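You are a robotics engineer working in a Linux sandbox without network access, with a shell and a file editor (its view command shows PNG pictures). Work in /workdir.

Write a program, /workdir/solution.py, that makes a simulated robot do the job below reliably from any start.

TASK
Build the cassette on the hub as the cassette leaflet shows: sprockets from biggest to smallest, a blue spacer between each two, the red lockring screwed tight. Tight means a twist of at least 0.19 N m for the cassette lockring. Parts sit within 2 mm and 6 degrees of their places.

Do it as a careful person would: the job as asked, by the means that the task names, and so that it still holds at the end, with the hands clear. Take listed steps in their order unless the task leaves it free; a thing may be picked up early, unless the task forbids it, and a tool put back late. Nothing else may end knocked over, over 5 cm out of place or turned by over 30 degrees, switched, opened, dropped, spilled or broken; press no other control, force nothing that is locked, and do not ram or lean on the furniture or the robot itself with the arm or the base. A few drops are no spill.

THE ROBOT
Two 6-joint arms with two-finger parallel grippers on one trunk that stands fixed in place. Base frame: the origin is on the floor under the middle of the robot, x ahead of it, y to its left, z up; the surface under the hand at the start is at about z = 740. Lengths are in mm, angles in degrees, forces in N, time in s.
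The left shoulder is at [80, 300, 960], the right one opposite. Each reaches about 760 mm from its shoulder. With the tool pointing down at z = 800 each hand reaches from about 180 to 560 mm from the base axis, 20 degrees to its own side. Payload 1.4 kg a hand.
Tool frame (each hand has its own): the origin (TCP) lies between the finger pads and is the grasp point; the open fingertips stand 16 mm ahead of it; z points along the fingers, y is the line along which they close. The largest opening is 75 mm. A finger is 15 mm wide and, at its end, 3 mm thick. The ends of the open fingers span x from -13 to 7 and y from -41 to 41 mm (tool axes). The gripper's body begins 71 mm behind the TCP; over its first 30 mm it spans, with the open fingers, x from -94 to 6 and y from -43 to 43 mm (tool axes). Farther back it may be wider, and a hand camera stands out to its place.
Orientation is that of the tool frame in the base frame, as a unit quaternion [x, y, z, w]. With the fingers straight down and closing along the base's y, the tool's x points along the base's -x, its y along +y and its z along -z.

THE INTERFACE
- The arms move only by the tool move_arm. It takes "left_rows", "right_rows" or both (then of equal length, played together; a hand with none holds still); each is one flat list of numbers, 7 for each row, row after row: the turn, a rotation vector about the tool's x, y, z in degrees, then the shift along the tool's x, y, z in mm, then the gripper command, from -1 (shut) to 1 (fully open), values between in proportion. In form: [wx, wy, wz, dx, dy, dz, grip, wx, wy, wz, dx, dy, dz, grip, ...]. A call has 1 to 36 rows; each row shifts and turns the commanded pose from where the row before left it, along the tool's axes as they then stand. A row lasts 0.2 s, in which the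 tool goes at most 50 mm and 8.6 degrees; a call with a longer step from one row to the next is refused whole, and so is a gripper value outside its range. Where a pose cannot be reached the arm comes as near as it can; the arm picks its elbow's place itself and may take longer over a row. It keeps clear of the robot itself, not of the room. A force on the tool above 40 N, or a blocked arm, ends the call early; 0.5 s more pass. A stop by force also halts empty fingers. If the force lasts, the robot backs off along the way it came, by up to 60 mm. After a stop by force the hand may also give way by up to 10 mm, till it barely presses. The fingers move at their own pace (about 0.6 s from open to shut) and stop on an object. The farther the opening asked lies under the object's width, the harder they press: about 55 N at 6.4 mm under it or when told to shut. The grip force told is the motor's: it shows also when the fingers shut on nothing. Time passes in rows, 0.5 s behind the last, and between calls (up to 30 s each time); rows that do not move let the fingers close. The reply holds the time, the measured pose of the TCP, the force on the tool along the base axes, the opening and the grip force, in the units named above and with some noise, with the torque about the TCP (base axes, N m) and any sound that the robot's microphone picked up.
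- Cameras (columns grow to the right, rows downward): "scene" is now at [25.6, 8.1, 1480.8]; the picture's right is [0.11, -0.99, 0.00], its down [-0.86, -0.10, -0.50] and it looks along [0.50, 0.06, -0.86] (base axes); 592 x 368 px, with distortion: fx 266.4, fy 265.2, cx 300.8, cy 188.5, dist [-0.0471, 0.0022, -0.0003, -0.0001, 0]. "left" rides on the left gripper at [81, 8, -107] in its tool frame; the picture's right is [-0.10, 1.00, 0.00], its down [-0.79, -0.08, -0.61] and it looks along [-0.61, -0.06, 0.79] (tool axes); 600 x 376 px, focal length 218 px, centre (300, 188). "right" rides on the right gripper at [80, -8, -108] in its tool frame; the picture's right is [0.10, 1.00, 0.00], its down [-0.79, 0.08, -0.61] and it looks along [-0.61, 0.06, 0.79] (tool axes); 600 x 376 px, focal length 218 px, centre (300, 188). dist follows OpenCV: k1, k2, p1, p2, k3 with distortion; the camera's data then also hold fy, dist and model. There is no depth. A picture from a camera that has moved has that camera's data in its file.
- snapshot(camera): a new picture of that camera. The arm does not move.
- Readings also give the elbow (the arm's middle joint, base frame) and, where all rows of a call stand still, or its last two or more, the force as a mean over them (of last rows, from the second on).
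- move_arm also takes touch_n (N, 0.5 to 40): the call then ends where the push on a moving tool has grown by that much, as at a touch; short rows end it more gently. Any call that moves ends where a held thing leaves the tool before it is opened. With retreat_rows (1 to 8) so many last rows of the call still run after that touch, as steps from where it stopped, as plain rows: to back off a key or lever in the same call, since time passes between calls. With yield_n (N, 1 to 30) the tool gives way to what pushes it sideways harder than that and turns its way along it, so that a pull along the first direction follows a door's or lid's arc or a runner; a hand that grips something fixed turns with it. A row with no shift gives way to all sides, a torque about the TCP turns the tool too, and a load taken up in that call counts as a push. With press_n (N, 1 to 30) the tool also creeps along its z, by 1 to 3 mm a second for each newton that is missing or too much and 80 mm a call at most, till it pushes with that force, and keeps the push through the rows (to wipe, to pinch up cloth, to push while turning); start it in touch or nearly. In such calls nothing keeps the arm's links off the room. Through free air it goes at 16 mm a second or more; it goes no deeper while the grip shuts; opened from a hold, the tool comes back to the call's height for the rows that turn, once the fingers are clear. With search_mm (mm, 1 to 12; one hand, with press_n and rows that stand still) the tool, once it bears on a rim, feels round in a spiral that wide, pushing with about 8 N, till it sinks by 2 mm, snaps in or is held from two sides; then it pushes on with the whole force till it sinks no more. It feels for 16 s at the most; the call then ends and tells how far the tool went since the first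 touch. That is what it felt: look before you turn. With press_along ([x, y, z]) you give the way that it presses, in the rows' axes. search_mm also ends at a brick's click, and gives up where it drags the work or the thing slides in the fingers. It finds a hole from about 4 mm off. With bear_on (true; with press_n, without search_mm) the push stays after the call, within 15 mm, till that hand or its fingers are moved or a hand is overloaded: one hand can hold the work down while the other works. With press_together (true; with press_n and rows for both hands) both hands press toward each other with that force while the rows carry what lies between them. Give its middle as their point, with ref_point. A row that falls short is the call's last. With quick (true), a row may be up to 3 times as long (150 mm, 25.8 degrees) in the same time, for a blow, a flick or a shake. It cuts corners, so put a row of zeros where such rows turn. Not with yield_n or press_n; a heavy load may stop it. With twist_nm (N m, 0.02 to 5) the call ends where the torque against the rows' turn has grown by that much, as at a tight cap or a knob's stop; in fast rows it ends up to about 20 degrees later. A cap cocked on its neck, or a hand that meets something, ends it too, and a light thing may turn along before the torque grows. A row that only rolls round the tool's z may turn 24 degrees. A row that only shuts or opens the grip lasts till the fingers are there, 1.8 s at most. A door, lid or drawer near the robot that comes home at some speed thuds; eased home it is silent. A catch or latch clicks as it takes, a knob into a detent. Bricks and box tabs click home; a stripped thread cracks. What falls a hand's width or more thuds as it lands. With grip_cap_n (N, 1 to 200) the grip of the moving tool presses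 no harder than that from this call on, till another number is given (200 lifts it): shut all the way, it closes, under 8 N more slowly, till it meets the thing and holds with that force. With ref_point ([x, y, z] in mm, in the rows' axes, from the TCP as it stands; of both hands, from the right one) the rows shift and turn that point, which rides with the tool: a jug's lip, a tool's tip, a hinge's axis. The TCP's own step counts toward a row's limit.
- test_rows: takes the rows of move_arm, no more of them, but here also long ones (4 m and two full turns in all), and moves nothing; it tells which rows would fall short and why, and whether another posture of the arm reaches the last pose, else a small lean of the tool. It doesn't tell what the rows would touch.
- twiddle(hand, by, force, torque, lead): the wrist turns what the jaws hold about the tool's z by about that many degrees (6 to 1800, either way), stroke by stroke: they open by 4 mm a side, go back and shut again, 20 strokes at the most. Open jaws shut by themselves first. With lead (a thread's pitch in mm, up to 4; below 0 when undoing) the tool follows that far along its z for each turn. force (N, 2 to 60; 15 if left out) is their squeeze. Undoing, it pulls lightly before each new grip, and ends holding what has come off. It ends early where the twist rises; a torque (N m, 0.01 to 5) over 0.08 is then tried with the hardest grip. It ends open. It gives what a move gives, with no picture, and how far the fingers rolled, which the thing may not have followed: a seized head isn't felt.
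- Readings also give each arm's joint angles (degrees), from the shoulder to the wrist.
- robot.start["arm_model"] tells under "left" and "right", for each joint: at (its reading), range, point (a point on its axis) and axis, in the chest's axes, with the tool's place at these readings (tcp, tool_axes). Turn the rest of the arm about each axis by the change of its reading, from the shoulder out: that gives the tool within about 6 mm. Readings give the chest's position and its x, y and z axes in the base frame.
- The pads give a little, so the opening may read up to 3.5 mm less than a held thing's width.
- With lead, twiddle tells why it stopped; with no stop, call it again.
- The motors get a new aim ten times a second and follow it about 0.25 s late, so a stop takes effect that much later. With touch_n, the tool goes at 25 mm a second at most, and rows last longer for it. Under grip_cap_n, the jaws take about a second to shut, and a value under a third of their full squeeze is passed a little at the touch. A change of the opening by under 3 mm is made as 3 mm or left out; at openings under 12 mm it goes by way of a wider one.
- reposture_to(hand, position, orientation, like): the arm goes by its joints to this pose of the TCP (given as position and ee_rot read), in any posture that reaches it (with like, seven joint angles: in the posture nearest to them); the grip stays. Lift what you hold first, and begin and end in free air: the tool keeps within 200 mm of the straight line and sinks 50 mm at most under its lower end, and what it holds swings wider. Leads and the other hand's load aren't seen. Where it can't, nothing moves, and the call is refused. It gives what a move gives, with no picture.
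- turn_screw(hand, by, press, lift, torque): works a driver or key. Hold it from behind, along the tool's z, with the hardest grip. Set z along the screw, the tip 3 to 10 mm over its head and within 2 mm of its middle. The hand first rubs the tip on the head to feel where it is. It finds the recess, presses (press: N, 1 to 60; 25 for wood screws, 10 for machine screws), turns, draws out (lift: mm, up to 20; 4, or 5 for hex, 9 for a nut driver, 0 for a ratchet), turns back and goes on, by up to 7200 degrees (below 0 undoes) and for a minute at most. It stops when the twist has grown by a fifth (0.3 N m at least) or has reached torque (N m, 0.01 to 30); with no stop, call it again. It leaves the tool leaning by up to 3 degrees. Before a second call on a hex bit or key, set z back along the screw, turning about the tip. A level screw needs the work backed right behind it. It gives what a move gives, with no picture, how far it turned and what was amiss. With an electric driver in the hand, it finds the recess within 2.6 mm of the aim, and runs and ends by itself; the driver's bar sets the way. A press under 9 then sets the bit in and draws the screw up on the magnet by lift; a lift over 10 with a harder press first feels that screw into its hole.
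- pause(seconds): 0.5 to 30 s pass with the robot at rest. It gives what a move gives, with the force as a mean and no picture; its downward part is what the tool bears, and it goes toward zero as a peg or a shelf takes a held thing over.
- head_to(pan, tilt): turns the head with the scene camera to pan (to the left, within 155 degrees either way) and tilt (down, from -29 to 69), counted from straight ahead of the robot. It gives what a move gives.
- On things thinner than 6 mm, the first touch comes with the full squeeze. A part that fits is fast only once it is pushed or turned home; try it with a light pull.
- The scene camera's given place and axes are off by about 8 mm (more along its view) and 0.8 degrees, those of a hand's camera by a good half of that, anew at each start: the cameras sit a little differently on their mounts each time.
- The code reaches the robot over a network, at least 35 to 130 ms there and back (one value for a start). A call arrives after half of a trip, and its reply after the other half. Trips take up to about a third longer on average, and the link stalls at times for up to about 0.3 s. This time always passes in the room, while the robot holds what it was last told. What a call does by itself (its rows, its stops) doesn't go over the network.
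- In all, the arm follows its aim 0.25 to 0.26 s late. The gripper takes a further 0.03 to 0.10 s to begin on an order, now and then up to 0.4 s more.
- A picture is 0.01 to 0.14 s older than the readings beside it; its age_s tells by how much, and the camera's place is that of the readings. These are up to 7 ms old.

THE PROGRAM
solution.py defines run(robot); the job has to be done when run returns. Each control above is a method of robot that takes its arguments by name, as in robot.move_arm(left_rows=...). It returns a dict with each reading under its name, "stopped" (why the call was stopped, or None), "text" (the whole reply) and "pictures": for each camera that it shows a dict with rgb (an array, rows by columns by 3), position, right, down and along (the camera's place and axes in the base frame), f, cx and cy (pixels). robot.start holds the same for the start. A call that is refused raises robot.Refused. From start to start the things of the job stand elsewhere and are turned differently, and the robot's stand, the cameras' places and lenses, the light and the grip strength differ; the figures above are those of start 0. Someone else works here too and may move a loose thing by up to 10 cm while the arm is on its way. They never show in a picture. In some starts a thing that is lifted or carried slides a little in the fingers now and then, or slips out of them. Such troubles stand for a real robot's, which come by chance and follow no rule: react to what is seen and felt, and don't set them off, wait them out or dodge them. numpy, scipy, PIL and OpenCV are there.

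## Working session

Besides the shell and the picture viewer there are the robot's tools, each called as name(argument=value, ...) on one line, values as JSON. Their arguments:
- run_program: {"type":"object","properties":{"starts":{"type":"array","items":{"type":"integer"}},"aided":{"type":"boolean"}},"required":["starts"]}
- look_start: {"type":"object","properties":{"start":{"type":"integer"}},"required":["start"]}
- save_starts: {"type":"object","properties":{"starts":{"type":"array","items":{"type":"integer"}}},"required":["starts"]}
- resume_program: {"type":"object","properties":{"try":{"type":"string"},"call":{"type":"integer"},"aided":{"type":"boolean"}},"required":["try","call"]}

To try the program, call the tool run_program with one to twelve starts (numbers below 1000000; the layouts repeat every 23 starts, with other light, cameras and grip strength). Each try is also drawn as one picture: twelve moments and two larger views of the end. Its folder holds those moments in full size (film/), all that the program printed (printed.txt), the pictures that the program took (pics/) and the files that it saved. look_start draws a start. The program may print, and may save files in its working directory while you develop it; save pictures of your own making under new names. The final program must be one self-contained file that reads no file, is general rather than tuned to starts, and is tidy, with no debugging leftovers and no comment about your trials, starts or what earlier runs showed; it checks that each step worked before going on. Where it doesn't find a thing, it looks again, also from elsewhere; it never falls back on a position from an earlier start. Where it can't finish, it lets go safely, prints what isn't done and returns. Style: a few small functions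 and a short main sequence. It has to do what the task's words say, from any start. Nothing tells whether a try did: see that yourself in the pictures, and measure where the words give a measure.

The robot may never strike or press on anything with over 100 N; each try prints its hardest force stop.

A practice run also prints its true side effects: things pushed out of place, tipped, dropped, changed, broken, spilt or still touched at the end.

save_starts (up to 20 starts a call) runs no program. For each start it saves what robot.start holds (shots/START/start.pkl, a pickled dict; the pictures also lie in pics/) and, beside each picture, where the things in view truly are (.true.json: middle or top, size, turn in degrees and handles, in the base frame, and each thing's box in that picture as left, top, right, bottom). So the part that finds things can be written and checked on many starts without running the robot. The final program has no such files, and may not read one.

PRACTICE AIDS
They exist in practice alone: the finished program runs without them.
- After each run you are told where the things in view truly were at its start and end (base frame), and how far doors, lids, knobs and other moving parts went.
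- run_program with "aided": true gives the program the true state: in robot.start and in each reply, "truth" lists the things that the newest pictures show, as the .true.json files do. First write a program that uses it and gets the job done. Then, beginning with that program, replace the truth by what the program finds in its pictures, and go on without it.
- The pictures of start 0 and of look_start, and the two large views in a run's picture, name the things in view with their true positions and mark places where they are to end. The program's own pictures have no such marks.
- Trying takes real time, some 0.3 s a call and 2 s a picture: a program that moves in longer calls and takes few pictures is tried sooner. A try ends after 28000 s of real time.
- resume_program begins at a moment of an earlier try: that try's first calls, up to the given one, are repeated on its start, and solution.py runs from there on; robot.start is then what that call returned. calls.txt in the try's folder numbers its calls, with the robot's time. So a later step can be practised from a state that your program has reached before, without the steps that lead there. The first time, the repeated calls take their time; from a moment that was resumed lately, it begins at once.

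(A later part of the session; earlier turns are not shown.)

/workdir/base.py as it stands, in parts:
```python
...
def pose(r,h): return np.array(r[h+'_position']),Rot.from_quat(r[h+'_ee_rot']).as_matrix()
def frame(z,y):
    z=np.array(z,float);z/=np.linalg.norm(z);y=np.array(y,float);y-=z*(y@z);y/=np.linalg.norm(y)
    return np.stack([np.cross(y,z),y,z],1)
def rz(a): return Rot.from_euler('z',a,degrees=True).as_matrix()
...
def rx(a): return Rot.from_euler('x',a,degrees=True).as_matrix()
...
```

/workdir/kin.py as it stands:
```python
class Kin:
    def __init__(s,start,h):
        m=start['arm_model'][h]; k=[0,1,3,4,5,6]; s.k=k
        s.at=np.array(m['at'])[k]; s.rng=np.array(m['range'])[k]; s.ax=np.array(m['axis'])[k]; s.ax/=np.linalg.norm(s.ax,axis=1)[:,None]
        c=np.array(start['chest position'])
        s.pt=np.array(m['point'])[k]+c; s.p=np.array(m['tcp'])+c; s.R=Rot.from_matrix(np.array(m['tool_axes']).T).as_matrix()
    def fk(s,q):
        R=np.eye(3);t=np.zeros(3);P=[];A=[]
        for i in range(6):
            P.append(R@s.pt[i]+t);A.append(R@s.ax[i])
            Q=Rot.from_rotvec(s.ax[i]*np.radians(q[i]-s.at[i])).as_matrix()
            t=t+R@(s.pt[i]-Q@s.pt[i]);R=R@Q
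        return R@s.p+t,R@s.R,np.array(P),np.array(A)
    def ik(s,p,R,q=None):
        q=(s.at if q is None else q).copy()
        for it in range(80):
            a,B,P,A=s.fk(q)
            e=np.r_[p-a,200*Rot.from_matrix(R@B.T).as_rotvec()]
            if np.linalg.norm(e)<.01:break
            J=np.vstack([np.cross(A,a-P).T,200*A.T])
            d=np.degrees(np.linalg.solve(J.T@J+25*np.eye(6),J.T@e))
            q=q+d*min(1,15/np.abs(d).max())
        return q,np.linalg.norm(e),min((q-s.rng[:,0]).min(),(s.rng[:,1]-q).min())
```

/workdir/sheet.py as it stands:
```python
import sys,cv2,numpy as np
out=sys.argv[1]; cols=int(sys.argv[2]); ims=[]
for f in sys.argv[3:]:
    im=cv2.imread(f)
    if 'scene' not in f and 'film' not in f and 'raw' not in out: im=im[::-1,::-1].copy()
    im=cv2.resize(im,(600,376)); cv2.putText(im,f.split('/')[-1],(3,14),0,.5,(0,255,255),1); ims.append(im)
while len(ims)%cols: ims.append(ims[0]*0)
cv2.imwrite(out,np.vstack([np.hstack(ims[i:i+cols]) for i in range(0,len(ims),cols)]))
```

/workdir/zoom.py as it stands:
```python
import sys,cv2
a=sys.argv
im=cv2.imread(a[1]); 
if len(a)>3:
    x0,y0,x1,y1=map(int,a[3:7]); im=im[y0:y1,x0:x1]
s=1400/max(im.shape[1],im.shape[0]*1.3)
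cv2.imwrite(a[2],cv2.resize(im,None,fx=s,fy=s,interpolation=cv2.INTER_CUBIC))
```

View /workdir/v/a.png

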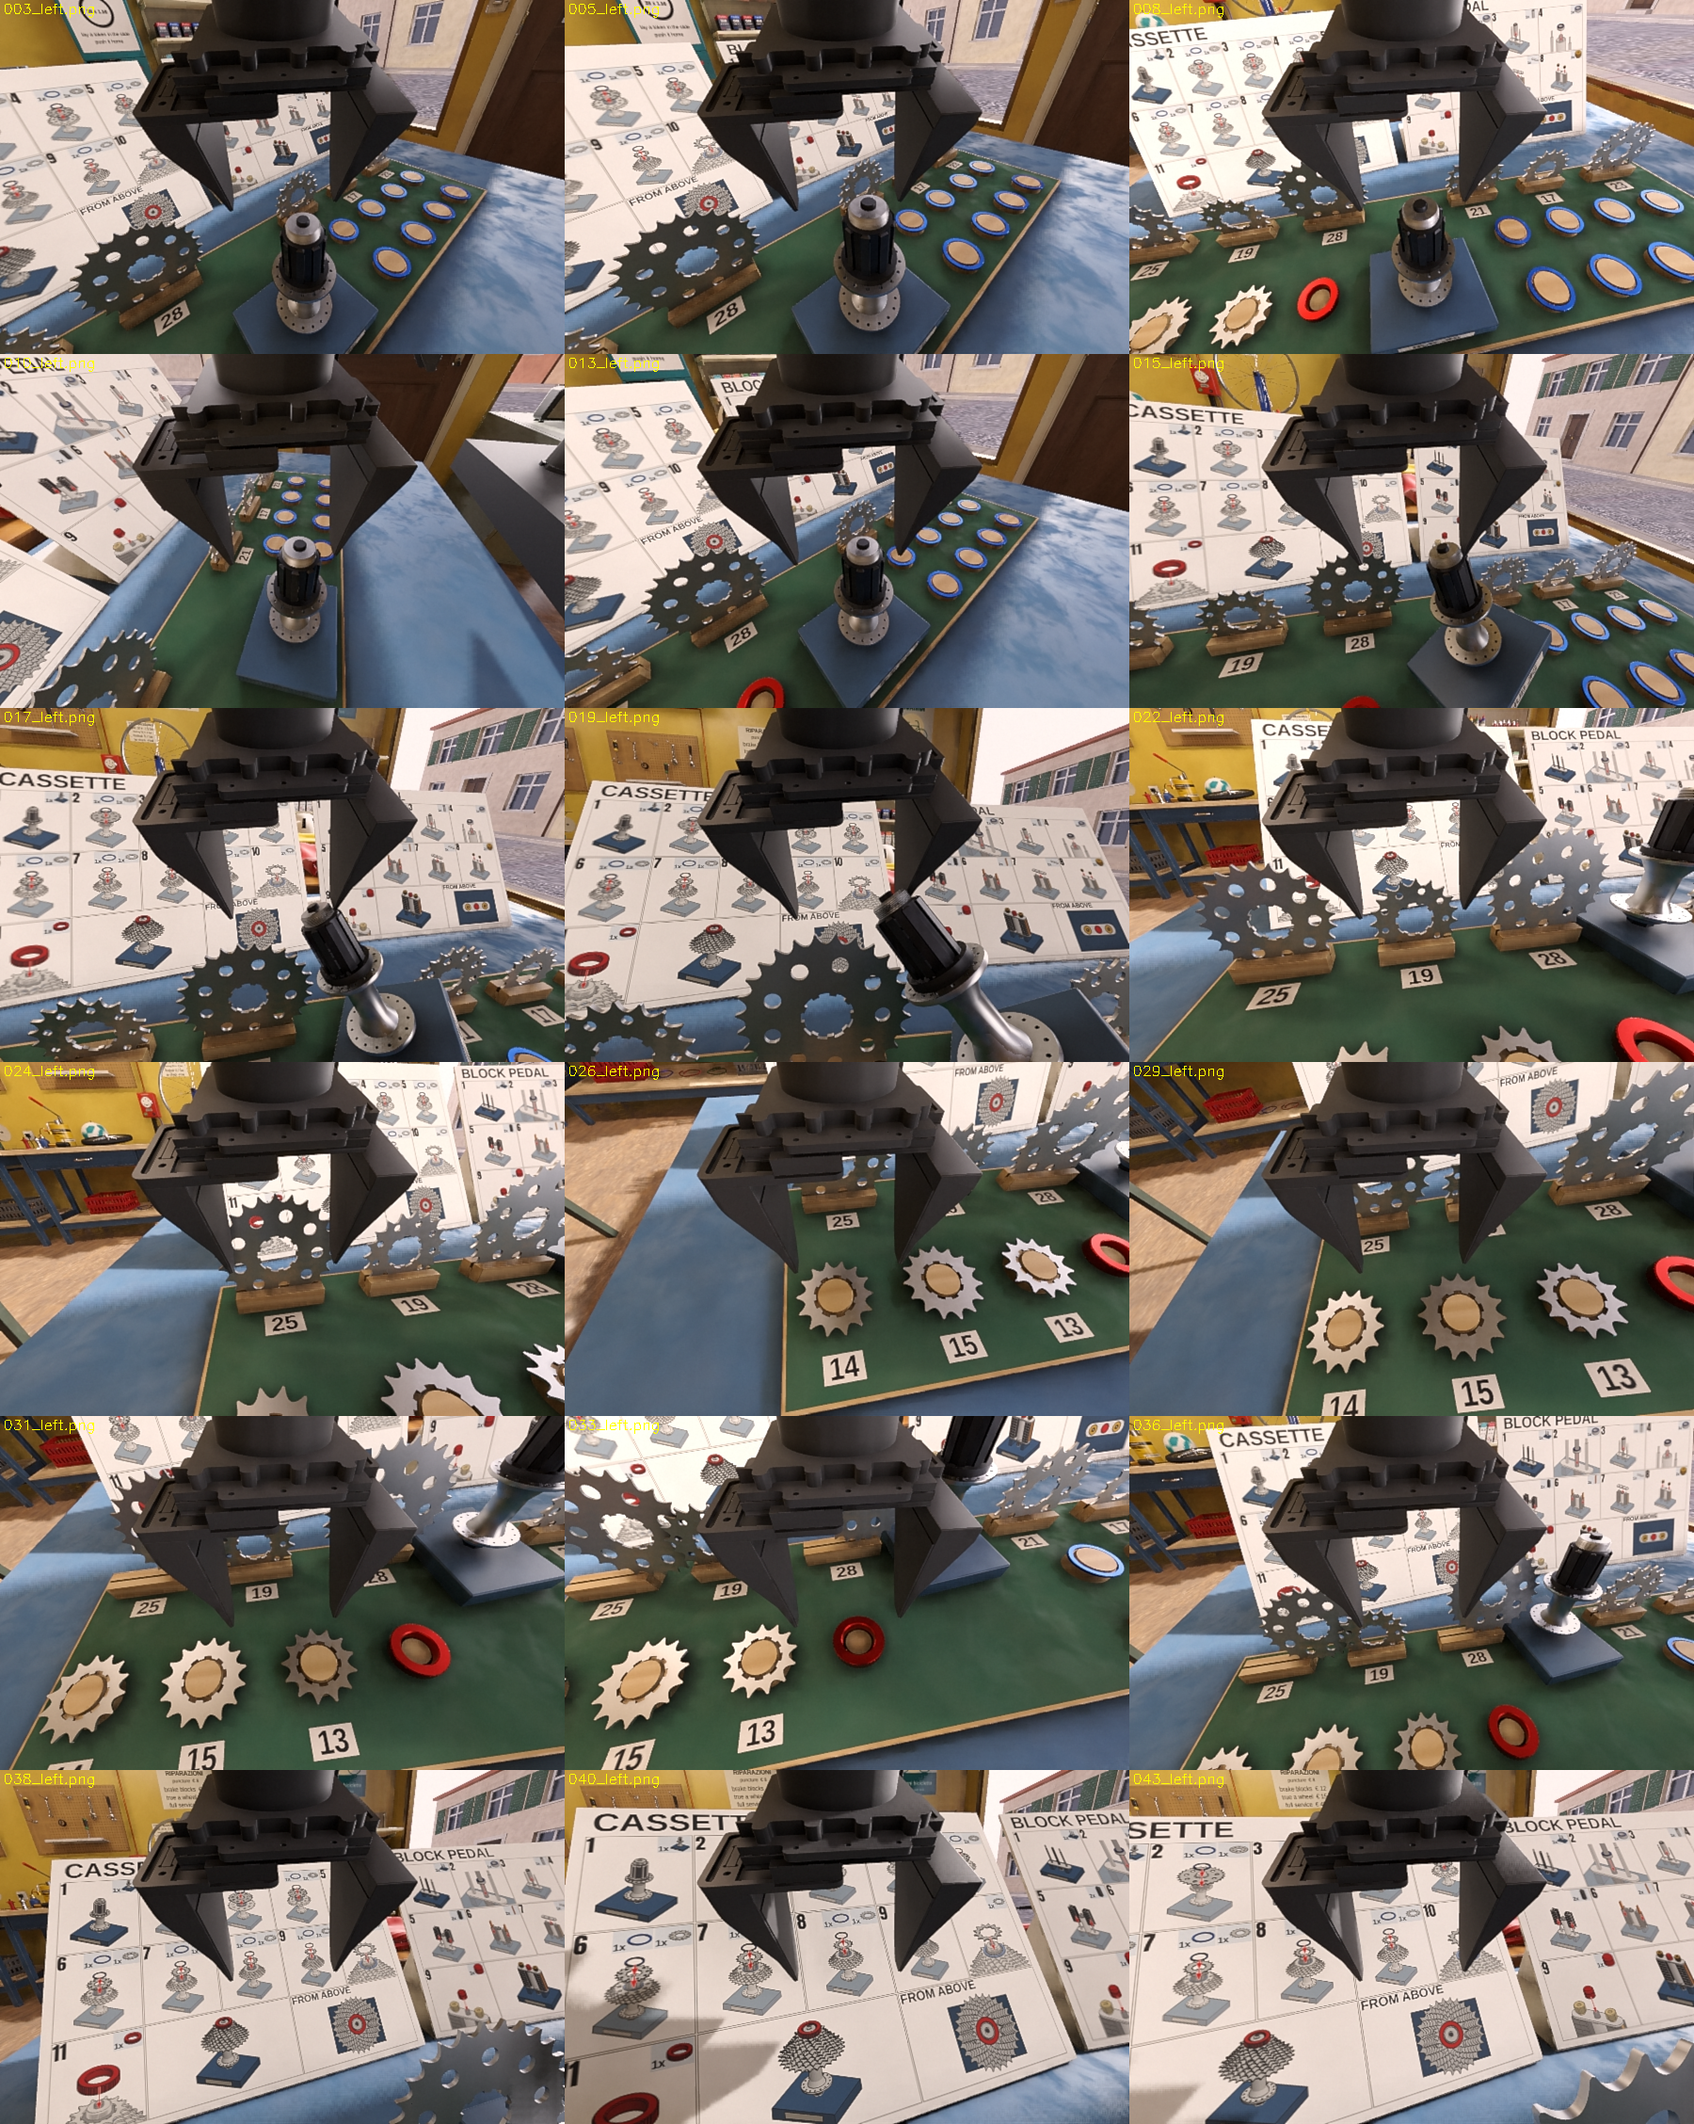

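```bash
cd /workdir
python3 - <<'E'
import cv2,numpy as np
o=[]
for n,(x,y) in [('005',(280,110)),('008',(290,110)),('010',(280,125)),('019',(215,130))]:
    im=cv2.imread(f'runs/004_start0/pics/{n}_left.png')
    c=im[max(0,y-70):y+75,x-55:x+55][::-1,::-1]
    c=(255*(c/255.)**.5).astype(np.uint8)
    o.append(cv2.resize(c,(440,580),interpolation=cv2.INTER_CUBIC))
p=[]
for n,(x,y) in [('019',(320,50)),('029',(245,107)),('024',(305,178)),('033',(287,137))]:
    im=cv2.imread(f'runs/004_start0/pics/{n}_left.png')
    c=im[y-50:y+50,x-50:x+50][::-1,::-1]
    p.append(cv2.resize(c,(440,440),interpolation=cv2.INTER_CUBIC))
cv2.imwrite('v/a.png',np.vstack([np.hstack(o),np.hstack(p)]))
E
```

```text
(no output)
```

View /workdir/v/a.png

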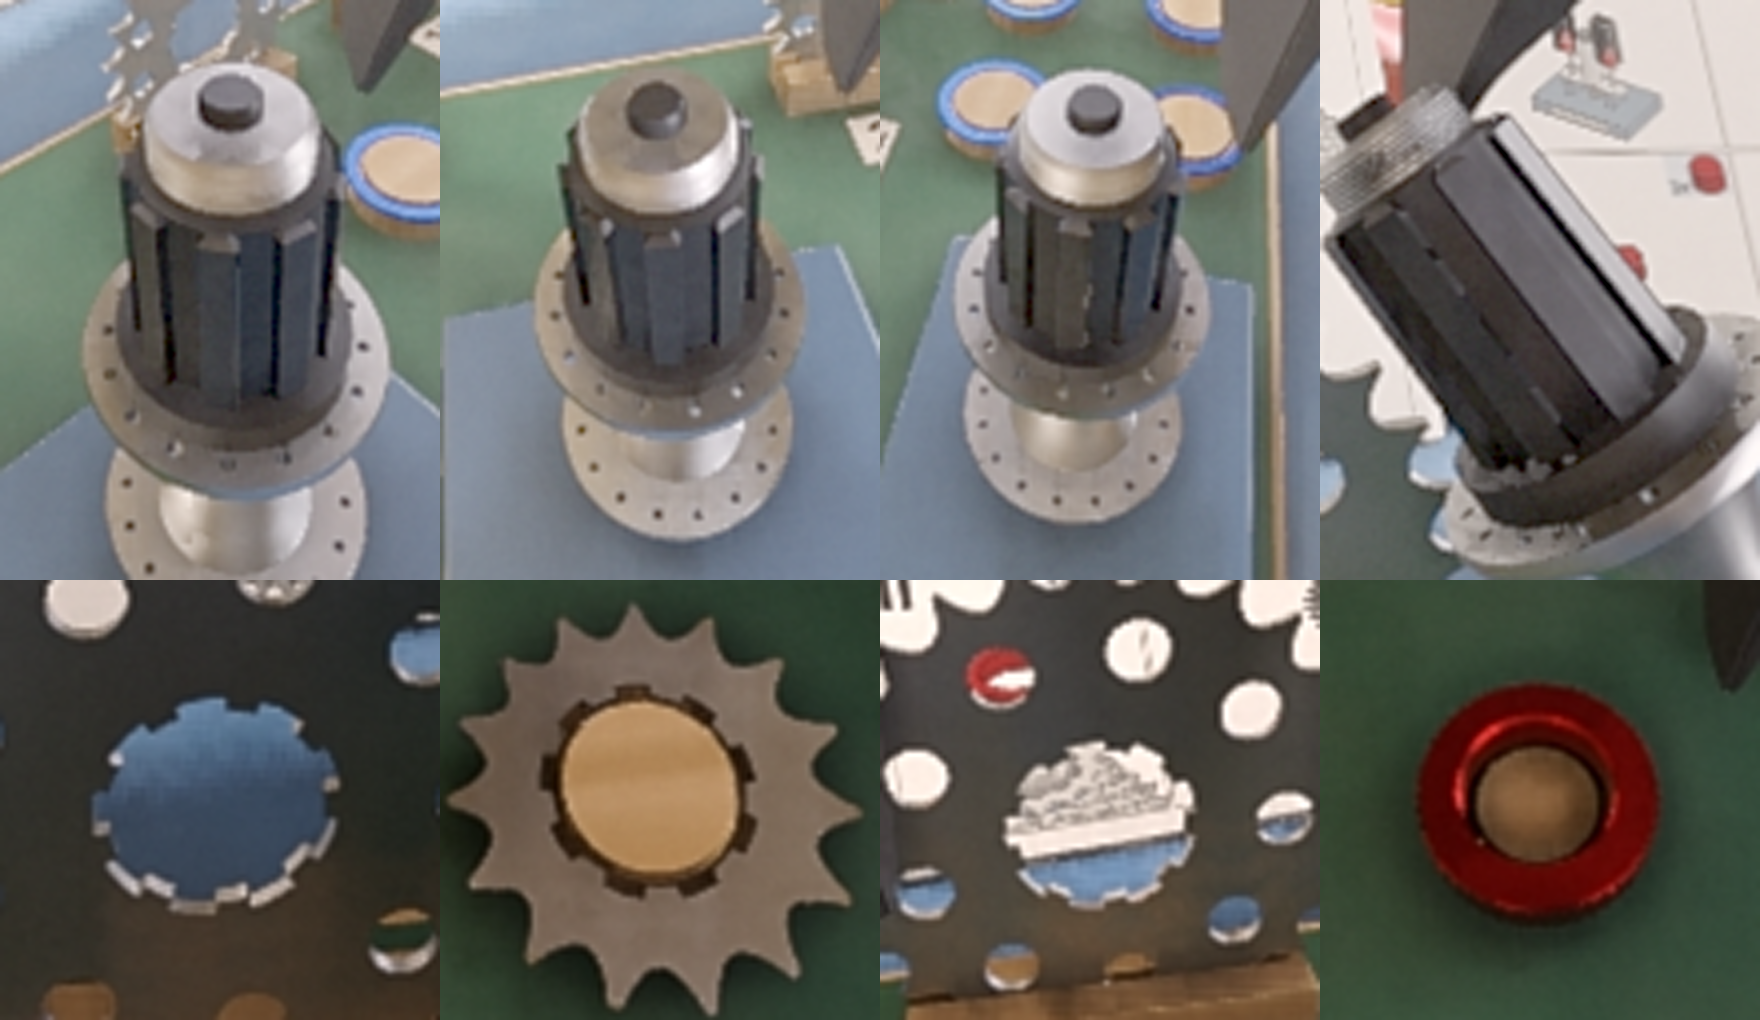

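```bash
cd /workdir; cat > t.py <<'E'
import json,numpy as np
np.set_printoptions(precision=2,suppress=True)
acc={}
for s in range(12):
    T={}
    for c in ['scene','left','right']:
        for t in json.load(open(f'shots/{s}/pics/000_{c}.true.json'))['things']: T[(t['name'],tuple(t['centre']))]=t
    S=np.array([k[1][:2] for k,t in T.items() if t['tilt']==90]); u=np.linalg.svd(S-S.mean(0))[2][0]; y=u*np.sign(u[1]); x=np.array([y[1],-y[0]])
    a=np.array([k[1][:2] for k in T if 'twenty-eight' in k[0]][0])
    print(s,a,round(np.degrees(np.arctan2(x[1],x[0])),2),'hub~',a+x*-113.4+y*-117)
    for k,t in T.items():
        d=np.array(k[1][:2])-a; p=np.array([d@x,d@y]); acc.setdefault((k[0],round(p[0]/37.6),round((p[1]+19)/37.5) if 'spacer' in k[0] else 0),[]).append(p)
for k,v in acc.items(): print(k,np.mean(v,0),np.std(v,0),len(v))
E
python3 t.py
cat > geo.py <<'E'
from base import *
import json
from scipy.ndimage import map_coordinates
from scipy.optimize import least_squares
def load(path):
    j=json.load(open(path[:-4]+'.json')); j['rgb']=cv2.imread(path)[:,:,::-1].copy(); return j
def T_(R,p):
    T=np.eye(4);T[:3,:3]=R;T[:3,3]=p;return T
def camT(j): return T_(Rot.from_matrix(np.array([j['right'],j['down'],j['along']]).T).as_matrix(),j['position'])
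def ap(T,P): return P@T[:3,:3].T+T[:3,3]
def proj(j,T,P):
    q=(P-T[:3,3])@T[:3,:3]; return q[...,:2]/q[...,2:]*j['f']+[j['cx']-.5,j['cy']-.5]
def ray(j,T,uv):
    uv=np.atleast_2d(uv); d=np.c_[(uv-[j['cx']-.5,j['cy']-.5])/j['f'],np.ones(len(uv))]; return d@T[:3,:3].T
def onz(j,T,uv,z):
    d=ray(j,T,uv); return T[:3,3]+d*((z-T[2,3])/d[:,2])[:,None]
def dT(x): return T_(Rot.from_rotvec(x[:3],degrees=True).as_matrix(),x[3:])
def circ(c,r,n=48,a0=0,a1=360):
    a=np.radians(np.linspace(a0,a1,n,endpoint=False)); return np.array(c,float)+r*np.c_[np.cos(a),np.sin(a),0*a]
def draw(j,curves,T,s=3,box=None,flip=True,gamma=.7):
    im=cv2.resize((255*(j['rgb'][:,:,::-1]/255.)**gamma).astype(np.uint8),None,fx=s,fy=s,interpolation=cv2.INTER_CUBIC)
    for P in curves:
        for u in (proj(j,T,P)+.5)*s-.5:
            if np.abs(u).max()<1e4: cv2.circle(im,(int(round(u[0]*8)),int(round(u[1]*8))),8,(0,255,255) ,-1,cv2.LINE_AA,3)
    if box: im=im[box[1]*s:box[3]*s,box[0]*s:box[2]*s]
    return im[::-1,::-1].copy() if flip else im
E
cat > t2.py <<'E'
from geo import *
B=T_(rz(5.0),[548,152,0]);Bi=np.linalg.inv(B)
SP=[(x,y,764.5) for x in(-76.2,-151.2) for y in (-244,-319.2,-394.2,-469)]
o=[]
for n in ['003','005','008','010']:
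    j=load(f'runs/004_start0/pics/{n}_left.png');T=Bi@camT(j)
    o.append(draw(j,[circ(c,21.5,24) for c in SP]+[circ((-113.4,-117,z),15) for z in (780,860,910)],T,s=1.0 and 2))
cv2.imwrite('v/a.png',np.vstack([np.hstack(o[:2]),np.hstack(o[2:])])[:, :])
E
python3 t2.py
```

```text
0 [548. 152.] 4.96 hub~ [445.13  25.64]
1 [559. 131.] 2.55 hub~ [450.91   9.07]
2 [588.  33.] -6.92 hub~ [461.34 -69.49]
3 [593. 160.] -3.14 hub~ [473.36  49.39]
4 [558.  98.] -1.96 hub~ [440.65 -15.04]
5 [585. 125.] -3.64 hub~ [464.4   15.43]
6 [554.  53.] -6.39 hub~ [428.28 -50.65]
7 [603.  51.] 5.35 hub~ [500.99 -76.06]
8 [551. 152.] 5.12 hub~ [448.49  25.35]
9 [585. 165.] 3.23 hub~ [478.38  41.79]
10 [565.  98.] -1.56 hub~ [448.45 -15.86]
11 [592. 181.] 0.39 hub~ [479.39  63.24]
('twenty-eight tooth sprocket', 0, 0) [0. 0.] [0. 0.] 12
('cassette spacer', -2, -6) [ -75.81 -244.47] [0.39 0.46] 12
('twenty-five tooth sprocket', 0, 0) [  0.12 248.08] [0.3  0.46] 11
('cassette spacer', -2, -8) [ -76.01 -319.59] [0.2 0.4] 12
('twenty-three tooth sprocket', 0, 0) [   0.1  -458.91] [0.24 0.35] 12
('cassette spacer', -2, -10) [ -76.04 -394.54] [0.38 0.39] 12
('twenty-one tooth sprocket', 0, 0) [  -0.1  -217.92] [0.35 0.38] 12
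('cassette spacer', -2, -12) [ -75.9  -469.57] [0.46 0.38] 12
('nineteen tooth sprocket', 0, 0) [  0.05 126.1 ] [0.31 0.45] 12
('cassette spacer', -4, -6) [-150.85 -244.52] [0.37 0.49] 12
('seventeen tooth sprocket', 0, 0) [   0.08 -335.9 ] [0.29 0.47] 12
('cassette spacer', -4, -8) [-150.96 -319.54] [0.36 0.4 ] 12
('fifteen tooth sprocket', -3, 0) [-113.72  174.12] [0.41 0.49] 12
('cassette spacer', -4, -10) [-150.91 -394.68] [0.45 0.47] 12
('fourteen tooth sprocket', -3, 0) [-113.83  266.13] [0.39 0.42] 11
('cassette spacer', -4, -12) [-150.93 -469.38] [0.44 0.61] 12
('thirteen tooth sprocket', -3, 0) [-113.72   84.59] [0.66 0.42] 2
```

View /workdir/v/a.png

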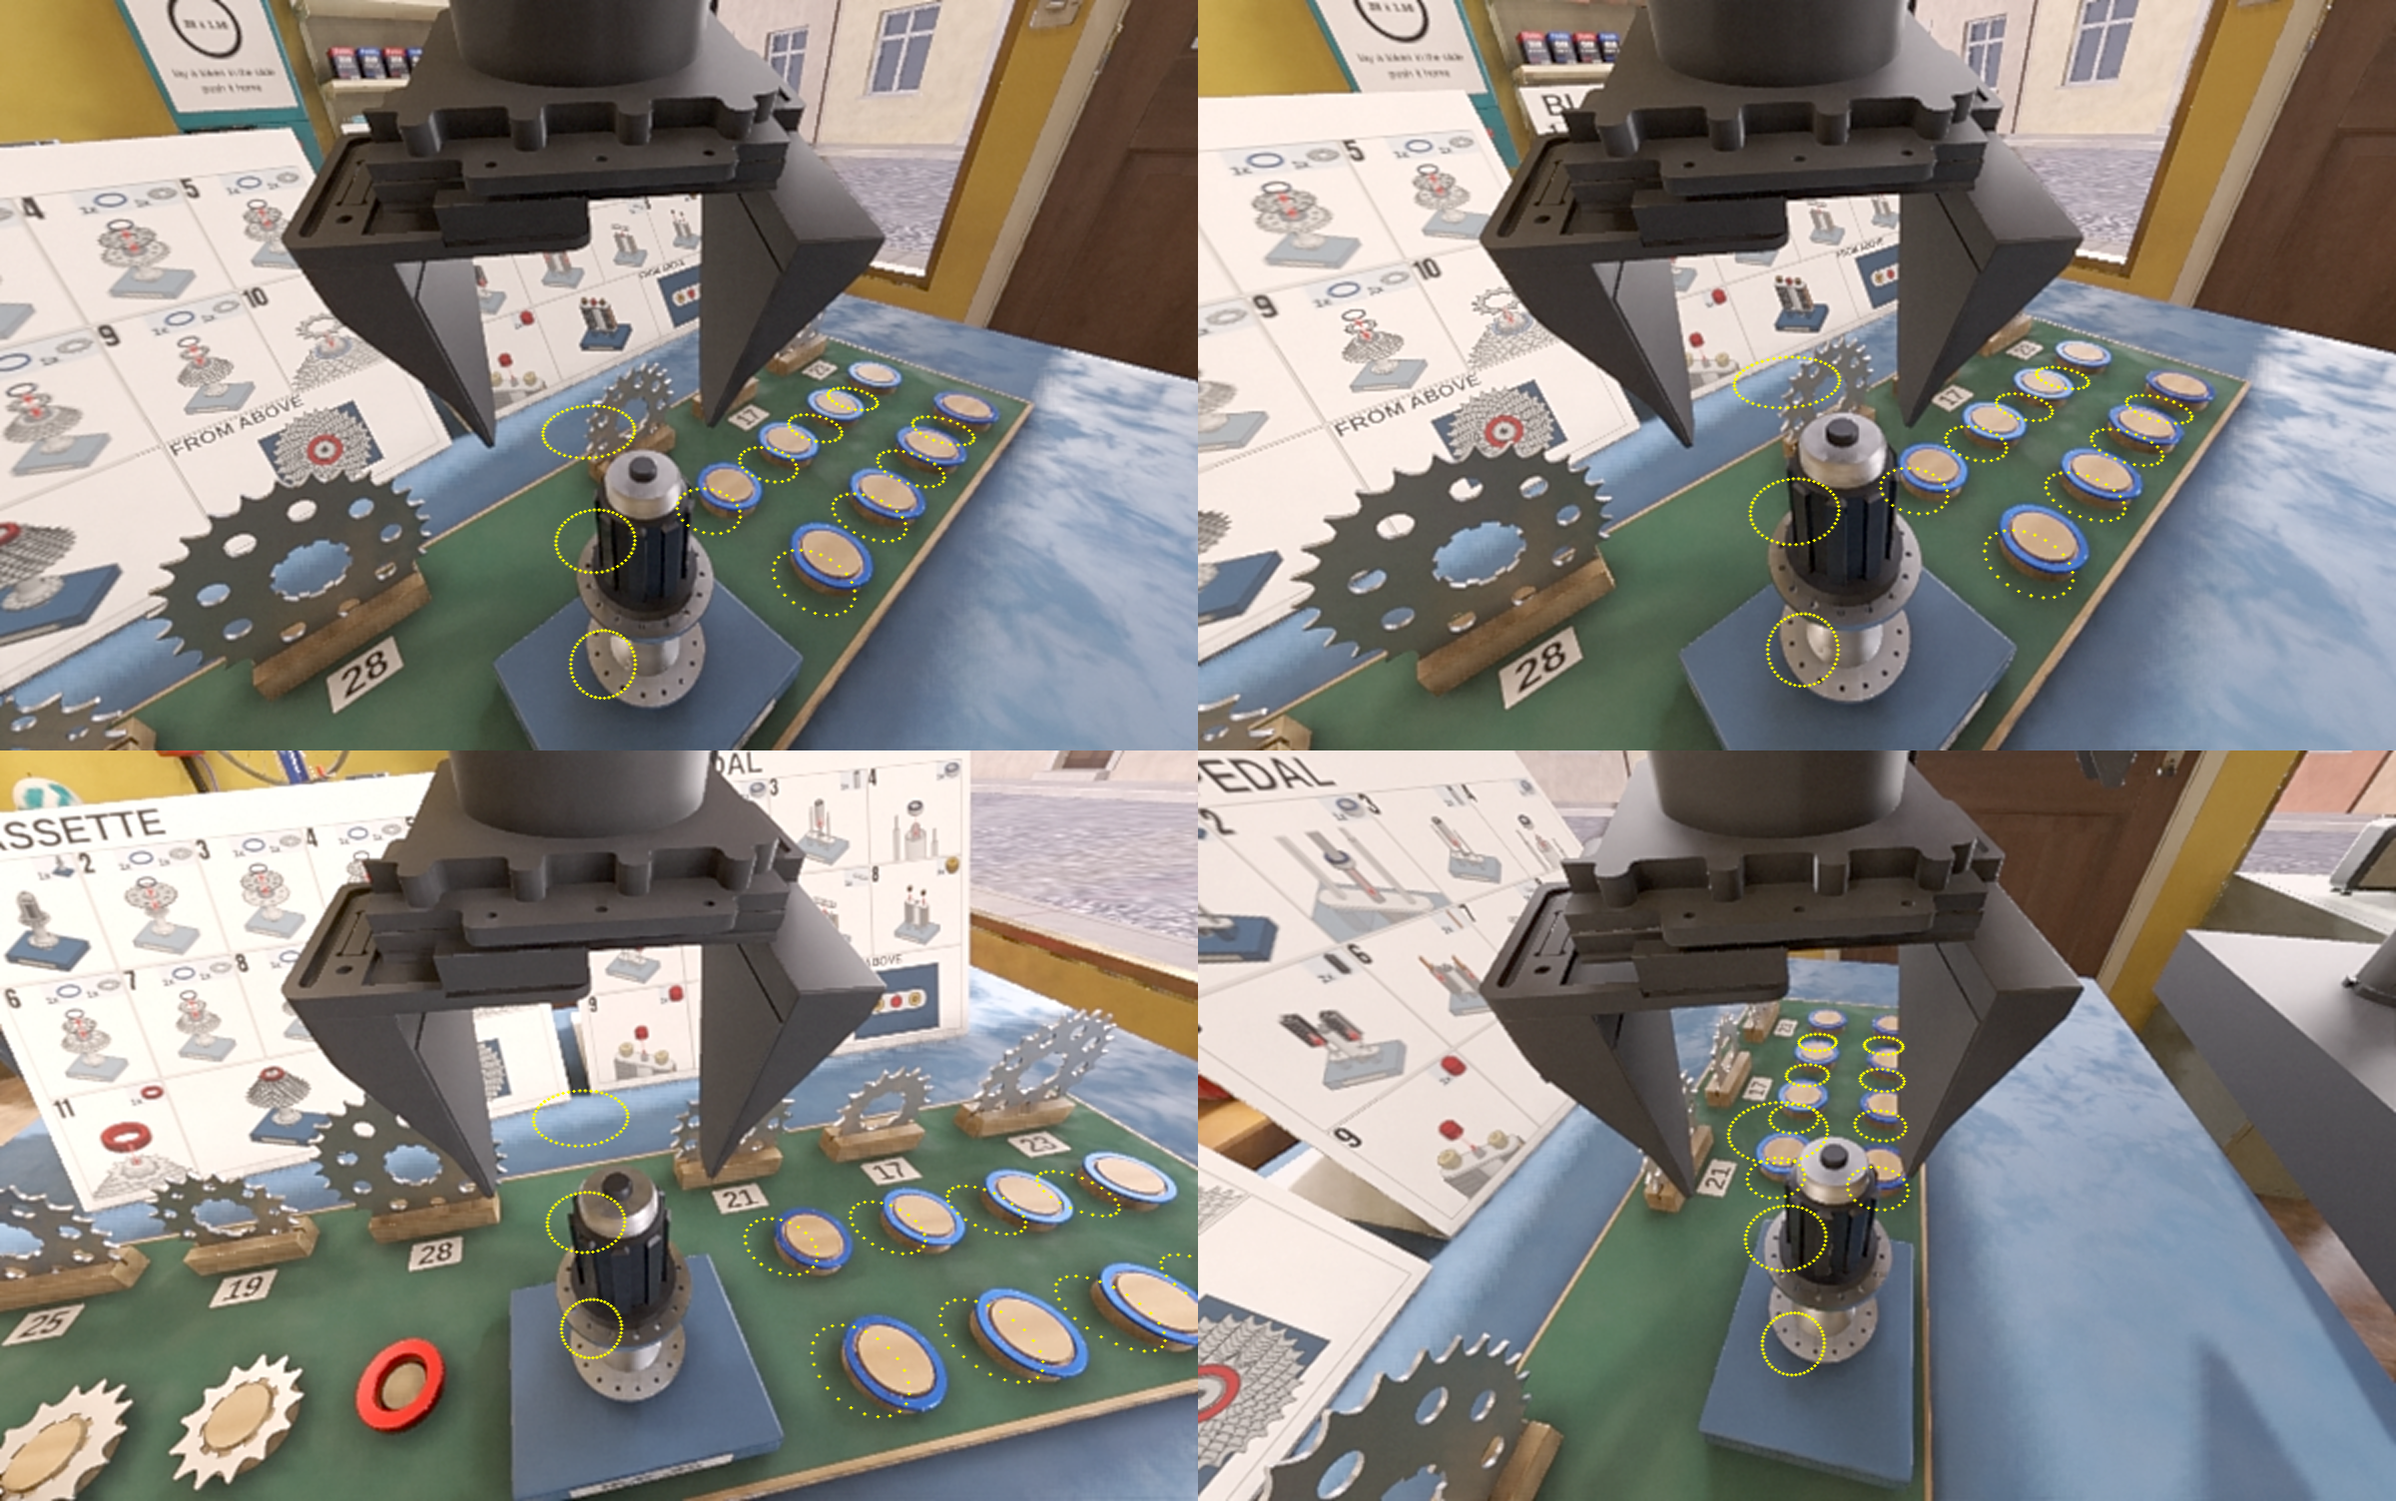

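```bash
cd /workdir; cat > t2.py <<'E'
from geo import *
B=T_(rz(4.96),[548,152,0]);Bi=np.linalg.inv(B)
N=[(-151,y,765.5) for y in (-244.5,-319.5,-394.5,-469.5)];F=[(-76,y,765.5) for y in (-244.5,-319.5,-394.5,-469.5)]
S28=(-1,0,811)
obs={'003':((0,0),list(zip(N,[(832,558),(889,495),(932,447),(968,409)]))+list(zip(F,[(731,487),(790,441),(837,404),(876,376)]))+[(S28,(311,571)),('ax',(644,468)),('fl',(496,664)),('nr',(803,660))]),
'005':((1200,0),list(zip(N,[(2047,540),(2105,474),(2148,425),(2183,388)]))+list(zip(F,[(1937,468),(1997,420),(2046,384),(2087,355)]))+[(S28,(1483,553)),('ax',(1845,431)),('fl',(1683,656)),('nr',(2019,652))]),
'008':((0,752),list(zip(N,[(896,1363),(1031,1334),(1157,1305)]))+list(zip(F,[(815,1240),(925,1219),(1030,1200),(1130,1180)]))+[(S28,(413,1166)),((-113.7,84.6,765),(237,1424)),('ax',(618,1187)),('fl',(512,1292)),('fr',(712,1259)),('nr',(783,1444)),('nl',(515,1501)),((-1,-218,797),(733,1130))][:-1]),
'010':((1200,752),[(N[0],(1886,1166))]+list(zip(F,[(1785,1155),(1806,1098),(1820,1055),(1830,1021)]))+[('ax',(1837,1157)),('fl',(1703,1436)),('nl',(1914,1476)),('nr',(1914,1246))])}
names=['ax','fl','fr','nr','nl'];X0=np.array([[-113,-120,900],[-60,-70,765],[-60,-170,765],[-160,-170,765],[-160,-70,765.]])
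J={n:load(f'runs/004_start0/pics/{n}_left.png') for n in obs}
def cams(x): return {n:Bi@camT(J[n])@dT(x[6*i:6*i+6]) for i,n in enumerate(obs)}
def res(x):
    X=dict(zip(names,X0+x[24:].reshape(-1,3)));r=[]
    for n,T in cams(x).items():
        o,L=obs[n]
        for P,u in L:
            r+=list(proj(J[n],T,np.array(X[P] if isinstance(P,str) else P,float))-([599.5,375.5]-(np.array(u)+.5-o)/2))
    z=[X[k][2] for k in names[1:]]
    return np.r_[r,x[:24]*.01,np.diff(z)]
s=least_squares(res,np.zeros(39),loss='soft_l1');print(np.std(s.fun));print(s.x[:24].reshape(4,6));print(X0+s.x[24:].reshape(-1,3))
pickle.dump(cams(s.x),open('v/cams.pkl','wb'))
for n,T in cams(s.x).items():
    T0=Bi@camT(J[n]); print(n,T[:3,3]-T0[:3,3],Rot.from_matrix(T[:3,:3]@T0[:3,:3].T).as_rotvec(degrees=True))
E
python3 t2.py
```

```text
0.5532712235362428
[[  4.78   1.5   -0.43  10.98  11.93  -5.45]
 [  4.83   1.36  -0.33   9.62  12.2   -5.78]
 [  3.86   2.54   1.27   7.2   17.33  -1.29]
 [  4.03  -0.31  -2.17   9.51   7.9  -15.09]]
[[-124.19 -112.5   901.2 ]
 [ -79.04  -55.17  772.96]
 [ -80.8  -174.25  773.28]
 [-173.02 -171.98  773.59]
 [-172.12  -56.63  773.95]]
003 [ 7.1   7.68 13.53] [3.23 3.45 1.72]
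005 [ 6.23  6.6  13.87] [3.3  3.46 1.56]
008 [10.54  5.08 14.72] [3.21 3.3  1.32]
010 [ 7.62  8.74 15.68] [3.6  2.59 1.19]
```

save_starts(starts=[12,13,14,15,16])

```text
shots/12: start.pkl, pics/000_scene.true.json, pics/000_right.true.json, pics/000_left.true.json
shots/13: start.pkl, pics/000_scene.true.json, pics/000_right.true.json, pics/000_left.true.json
shots/14: start.pkl, pics/000_scene.true.json, pics/000_right.true.json, pics/000_left.true.json
shots/15: start.pkl, pics/000_scene.true.json, pics/000_right.true.json, pics/000_left.true.json
shots/16: start.pkl, pics/000_scene.true.json, pics/000_right.true.json, pics/000_left.true.json
```

```bash
cd /workdir; cat > t3.py <<'E'
from geo import *
exec(open('kin.py').read())
st=pickle.load(open('shots/0/start.pkl','rb'))
for h in ['left','right']:
    K=Kin(st,h); p,R,P,A=K.fk(np.array([0,0,90,0,90,0.])); print(h,p,'\n',R,'\n',P,'\n',A)
for s in range(1,17,3):
    st=pickle.load(open(f'shots/{s}/start.pkl','rb'))
    print(st['chest position'],st['left_position'],st['right_position'],st['head pan, tilt'],st['pictures']['left']['f'],st['pictures']['right']['f'],st['pictures']['scene']['f'],'dist' in st['pictures']['left'])
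    for h in ['left','right']:
        K=Kin(st,h); p,R,P,A=K.fk(np.array([0,0,90,0,90,0.])); print('  ',h,p,P[0], (st['pictures'][h]['position']-pose(st,h)[0])@pose(st,h)[1])
E
python3 t3.py
```

```text
left [ 565.43  299.97 1239.85] 
 [[-0.  0.  1.]
 [-0.  1. -0.]
 [-1. -0. -0.]] 
 [[  60.1   300.    919.1 ]
 [  80.1   299.97  960.  ]
 [  80.12  300.   1223.99]
 [ 325.18  299.93 1283.95]
 [ 399.19  299.97 1323.42]
 [ 434.49  299.95 1283.87]] 
 [[ 0.  0. -1.]
 [ 0.  1.  0.]
 [ 0.  1.  0.]
 [ 0.  1.  0.]
 [ 0. -0.  1.]
 [-1. -0.  0.]]
right [ 565.47 -299.96 1239.98] 
 [[-0. -0.  1.]
 [-0.  1.  0.]
 [-1. -0. -0.]] 
 [[  60.1  -300.    919.1 ]
 [  80.12 -300.    960.  ]
 [  80.11 -300.   1224.03]
 [ 325.11 -299.96 1284.  ]
 [ 399.15 -299.97 1323.47]
 [ 434.42 -299.98 1283.99]] 
 [[ 0.  0.  1.]
 [-0.  1.  0.]
 [-0.  1.  0.]
 [-0.  1. -0.]
 [-0. -0. -1.]
 [ 1.  0. -0.]]
[-0.1, 0.1, 960.1] [272.9, 191.8, 1027.7] [289.6, -422.0, 991.5] [0.3, 52.2] 217.6 217.6 266.4 False
   left [ 565.22  300.09 1240.14] [ 59.9 300.1 919.2] [  80.62    8.13 -108.71]
   right [ 565.27 -299.89 1240.06] [  59.9 -299.9  919.2] [  79.54   -8.38 -108.42]
[0.0, -0.1, 960.1] [274.9, 191.0, 1032.9] [282.0, -433.9, 990.9] [1.5, 56.6] 217.6 217.6 309.8 False
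   left [ 565.29  299.96 1240.1 ] [ 60.  299.9 919.2] [  80.61    7.98 -108.76]
   right [ 565.29 -300.16 1240.07] [  60.  -300.1  919.2] [  79.39   -8.09 -108.18]
[-0.1, -0.0, 960.0] [259.3, 93.3, 1028.6] [268.2, -459.9, 993.4] [-7.7, 54.9] 217.6 217.6 275.2 False
   left [ 565.25  299.95 1240.01] [ 59.9 300.  919.1] [  80.68    7.92 -108.74]
   right [ 565.21 -300.02 1239.93] [  59.9 -300.   919.1] [  79.7    -8.45 -107.96]
[0.0, 0.1, 960.1] [289.9, 162.9, 995.1] [282.8, -435.2, 992.1] [8.3, 49.2] 217.6 217.6 333.8 False
   left [ 565.29  300.13 1239.95] [ 60.  300.1 919.2] [  80.87    8.37 -108.79]
   right [ 565.28 -299.88 1240.15] [  60.  -299.9  919.2] [  79.69   -8.15 -108.13]
[0.1, -0.0, 960.1] [309.0, 245.5, 995.3] [304.0, -386.3, 993.0] [16.2, 58.3] 217.6 217.6 312.8 False
   left [ 565.3   299.98 1240.02] [ 60.1 300.  919.2] [  80.65    7.65 -108.72]
   right [ 565.43 -300.04 1240.07] [  60.1 -300.   919.2] [  79.8    -7.94 -108.01]
[0.1, -0.1, 960.1] [295.9, 260.7, 995.1] [303.2, -391.6, 993.2] [4.7, 50.9] 217.6 217.6 324.5 False
   left [ 565.31  299.88 1240.05] [ 60.1 299.9 919.2] [  80.77    8.05 -108.87]
   right [ 565.36 -300.1  1240.19] [  60.1 -300.1  919.2] [  79.55   -8.22 -107.91]
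```

```bash
cd /workdir; cat > ik.py <<'E'
LIM=np.array([[-148,173],[-88,118],[2,175],[-88,88],[2,178],[-118,118.]])
def ik(h,p,R):
    s=1 if h=='left' else -1
    p=np.asarray(p,float); z=R[...,:,2]; x=R[...,:,0]
    W=p-166.1*z-44*x-[60,300*s,960]
    az=np.arctan2(W[...,1],W[...,0]); c,sn=np.cos(az),np.sin(az)
    zr=z[...,0]*c+z[...,1]*sn; zt=-z[...,0]*sn+z[...,1]*c
    th=np.arctan2(-z[...,2],zr); yaw=np.arcsin(np.clip(zt,-1,1))
    r=np.hypot(W[...,0],W[...,1])-20-74*np.cos(th); u=W[...,2]+74*np.sin(th)
    d=np.hypot(r,u); A,Bq=264.,252.24
    bend=np.arccos(np.clip((d*d-A*A-Bq*Bq)/(2*A*Bq),-1,1))
    q2=np.arctan2(r,u)-np.arctan2(Bq*np.sin(bend),A+Bq*np.cos(bend))
    q3=bend+np.radians(13.76); q4=th-q2-q3+np.pi/2
    x0=np.stack([-np.sin(th)*c,-np.sin(th)*sn,-np.cos(th)],-1)
    roll=np.arctan2((np.cross(x0,x)*z).sum(-1),(x0*x).sum(-1))
    q=np.degrees(np.stack([-s*az,q2,q3,q4,np.pi/2+s*yaw,-s*roll],-1))
    margin=np.minimum(np.minimum(q-LIM[:,0],LIM[:,1]-q)[...,[0,1,3,4,5]].min(-1),(A+Bq-d))
    return q,margin,A+Bq-d
E
cat > lay.py <<'E'
import json,numpy as np
LAY=[]
for s in range(17):
    T={}
    for c in ['scene','left','right']:
        for t in json.load(open(f'shots/{s}/pics/000_{c}.true.json'))['things']: T[(t['name'],tuple(t['centre']))]=t
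    S=np.array([k[1][:2] for k,t in T.items() if t['tilt']==90]); u=np.linalg.svd(S-S.mean(0))[2][0]; y=u*np.sign(u[1]); x=np.array([y[1],-y[0]])
    a=np.array([k[1][:2] for k in T if 'twenty-eight' in k[0]][0]); LAY.append((a[0],a[1],np.degrees(np.arctan2(x[1],x[0]))))
E
cat > t3.py <<'E'
from geo import *
exec(open('ik.py').read());exec(open('lay.py').read())
st=pickle.load(open('shots/0/start.pkl','rb'))
for h in ['left','right']: print(ik(h,*pose(st,h)),st[h+'_joint angles'])
ST={28:(0,811,59.5),25:(248,805,53.5),23:(-459,801,49.5),21:(-218,797,45.5),19:(126,793,41.3),17:(-336,789,37.3)}
for s,(x,y,a) in enumerate(LAY):
    B=T_(rz(a),[x,y,0]);o=f'{s:2d} {x:.0f} {y:4.0f} {a:4.1f} '
    for n,(yy,zz,r) in ST.items():
        best=[]
        for h in ['left','right']:
            b=[]
            for phi in range(-70,71,10):
                for sg in (1,-1):
                    R=B[:3,:3]@rx(phi)@frame([0,0,-1],[sg,0,0])
                    p=ap(B,np.array([0,yy,zz]))-R[:,2]*(r-5)
                    q,m,d=ik(h,p,R); b.append((m,phi,sg))
            m=max(b);best.append((m[0],h[0],m[1],m[2]))
        m=max(best);o+=f'|{n}:{m[0]:4.0f}{m[1]}{m[2]:4d}{m[3]:3d}'
    print(o)
E
python3 t3.py
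```

```text
(array([ 0.78, 10.32, 89.68, 79.09, 90.24,  0.66]), np.float64(8.913680008607358), np.float64(109.15460565072351)) [0.8, 10.3, 0.0, 89.6, 79.2, 90.2, 0.6]
(array([-21.65,   6.29,  95.15,  78.43,  90.94, -21.31]), np.float64(9.56648946266516), np.float64(124.76560204135836)) [-21.7, 6.2, 0.0, 95.2, 78.4, 90.9, -21.4]
 0 548  152  5.0 |28:  34l -50  1|25:  21l  10  1|23:  -3r -10 -1|21:  38l -60  1|19:  26l -20 -1|17:   8l -70  1
 1 559  131  2.5 |28:  30l -50  1|25:  16l  10  1|23:   4r -10 -1|21:  30l -70  1|19:  21l -20 -1|17:  10r  10  1
 2 588   33 -6.9 |28:  36r  60 -1|25: -36l  10  1|23:  20r -20 -1|21:  35r  50 -1|19:   4r  70 -1|17:  24r  10  1
 3 593  160 -3.1 |28:   9r  70 -1|25: -11l  30  1|23:  11r   0  1|21:  30r  60 -1|19: -16l   0  1|17:  28r  50 -1
 4 558   98 -2.0 |28:  36r  60 -1|25:  12l  10  1|23:  19r -10 -1|21:  38r  50 -1|19:  17l -10 -1|17:  26r  20  1
 5 585  125 -3.6 |28:  31r  70 -1|25: -10l  30  1|23:  14r   0 -1|21:  40r  50 -1|19: -11l   0 -1|17:  26r  40 -1
 6 554   53 -6.4 |28:  42r  50 -1|25:   2l  10  1|23:  27r -10 -1|21:  41r  40 -1|19:  24r  70 -1|17:  32r  20  1
 7 603   51  5.3 |28:  27l -60  1|25:   2l -10 -1|23: -40r -50  1|21: -20l -70  1|19:  21l -60  1|17: -46r   0 -1
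 8 551  152  5.1 |28:  34l -50  1|25:  20l  10  1|23:  -7r -10 -1|21:  38l -60  1|19:  25l -20 -1|17:   5l -70  1
 9 585  165  3.2 |28:  14l -40 -1|25:   6l  20  1|23: -29r   0 -1|21:  27l -70  1|19:   8l   0 -1|17: -15l -70  1
10 565   98 -1.6 |28:  29r  70 -1|25:   9l  10  1|23:  16r -10 -1|21:  35r  50 -1|19:  14l -10 -1|17:  23r  20  1
11 592  181  0.4 |28:  -6l -30 -1|25:  -4l  30  1|23: -15r   0  1|21:  24l -70  1|19:  -7l  10 -1|17:  -0r  50 -1
12 584  121 -1.7 |28:  26r  70 -1|25:  -6l  20  1|23:   8r   0 -1|21:  29r  60 -1|19:  -4l   0 -1|17:  19r  20  1
13 522  201  6.8 |28:  33l -50 -1|25:  29l  30  1|23:   2r   0 -1|21:  46l -50  1|19:  30l -10 -1|17:  38l -70  1
14 570  111 -4.8 |28:  33r  70 -1|25:   1l  20  1|23:  21r   0 -1|21:  40r  50 -1|19:  -0l   0 -1|17:  31r  40 -1
15 571  168  3.6 |28:  22l -40 -1|25:  15l  20  1|23: -18r   0 -1|21:  28l -60  1|19:  17l -10 -1|17:  -2l -70  1
16 579  206  2.4 |28:   9l -30 -1|25:  13l  30  1|23: -18r   0  1|21:  27l -60  1|19:   9l  10 -1|17:   9l -70  1
```

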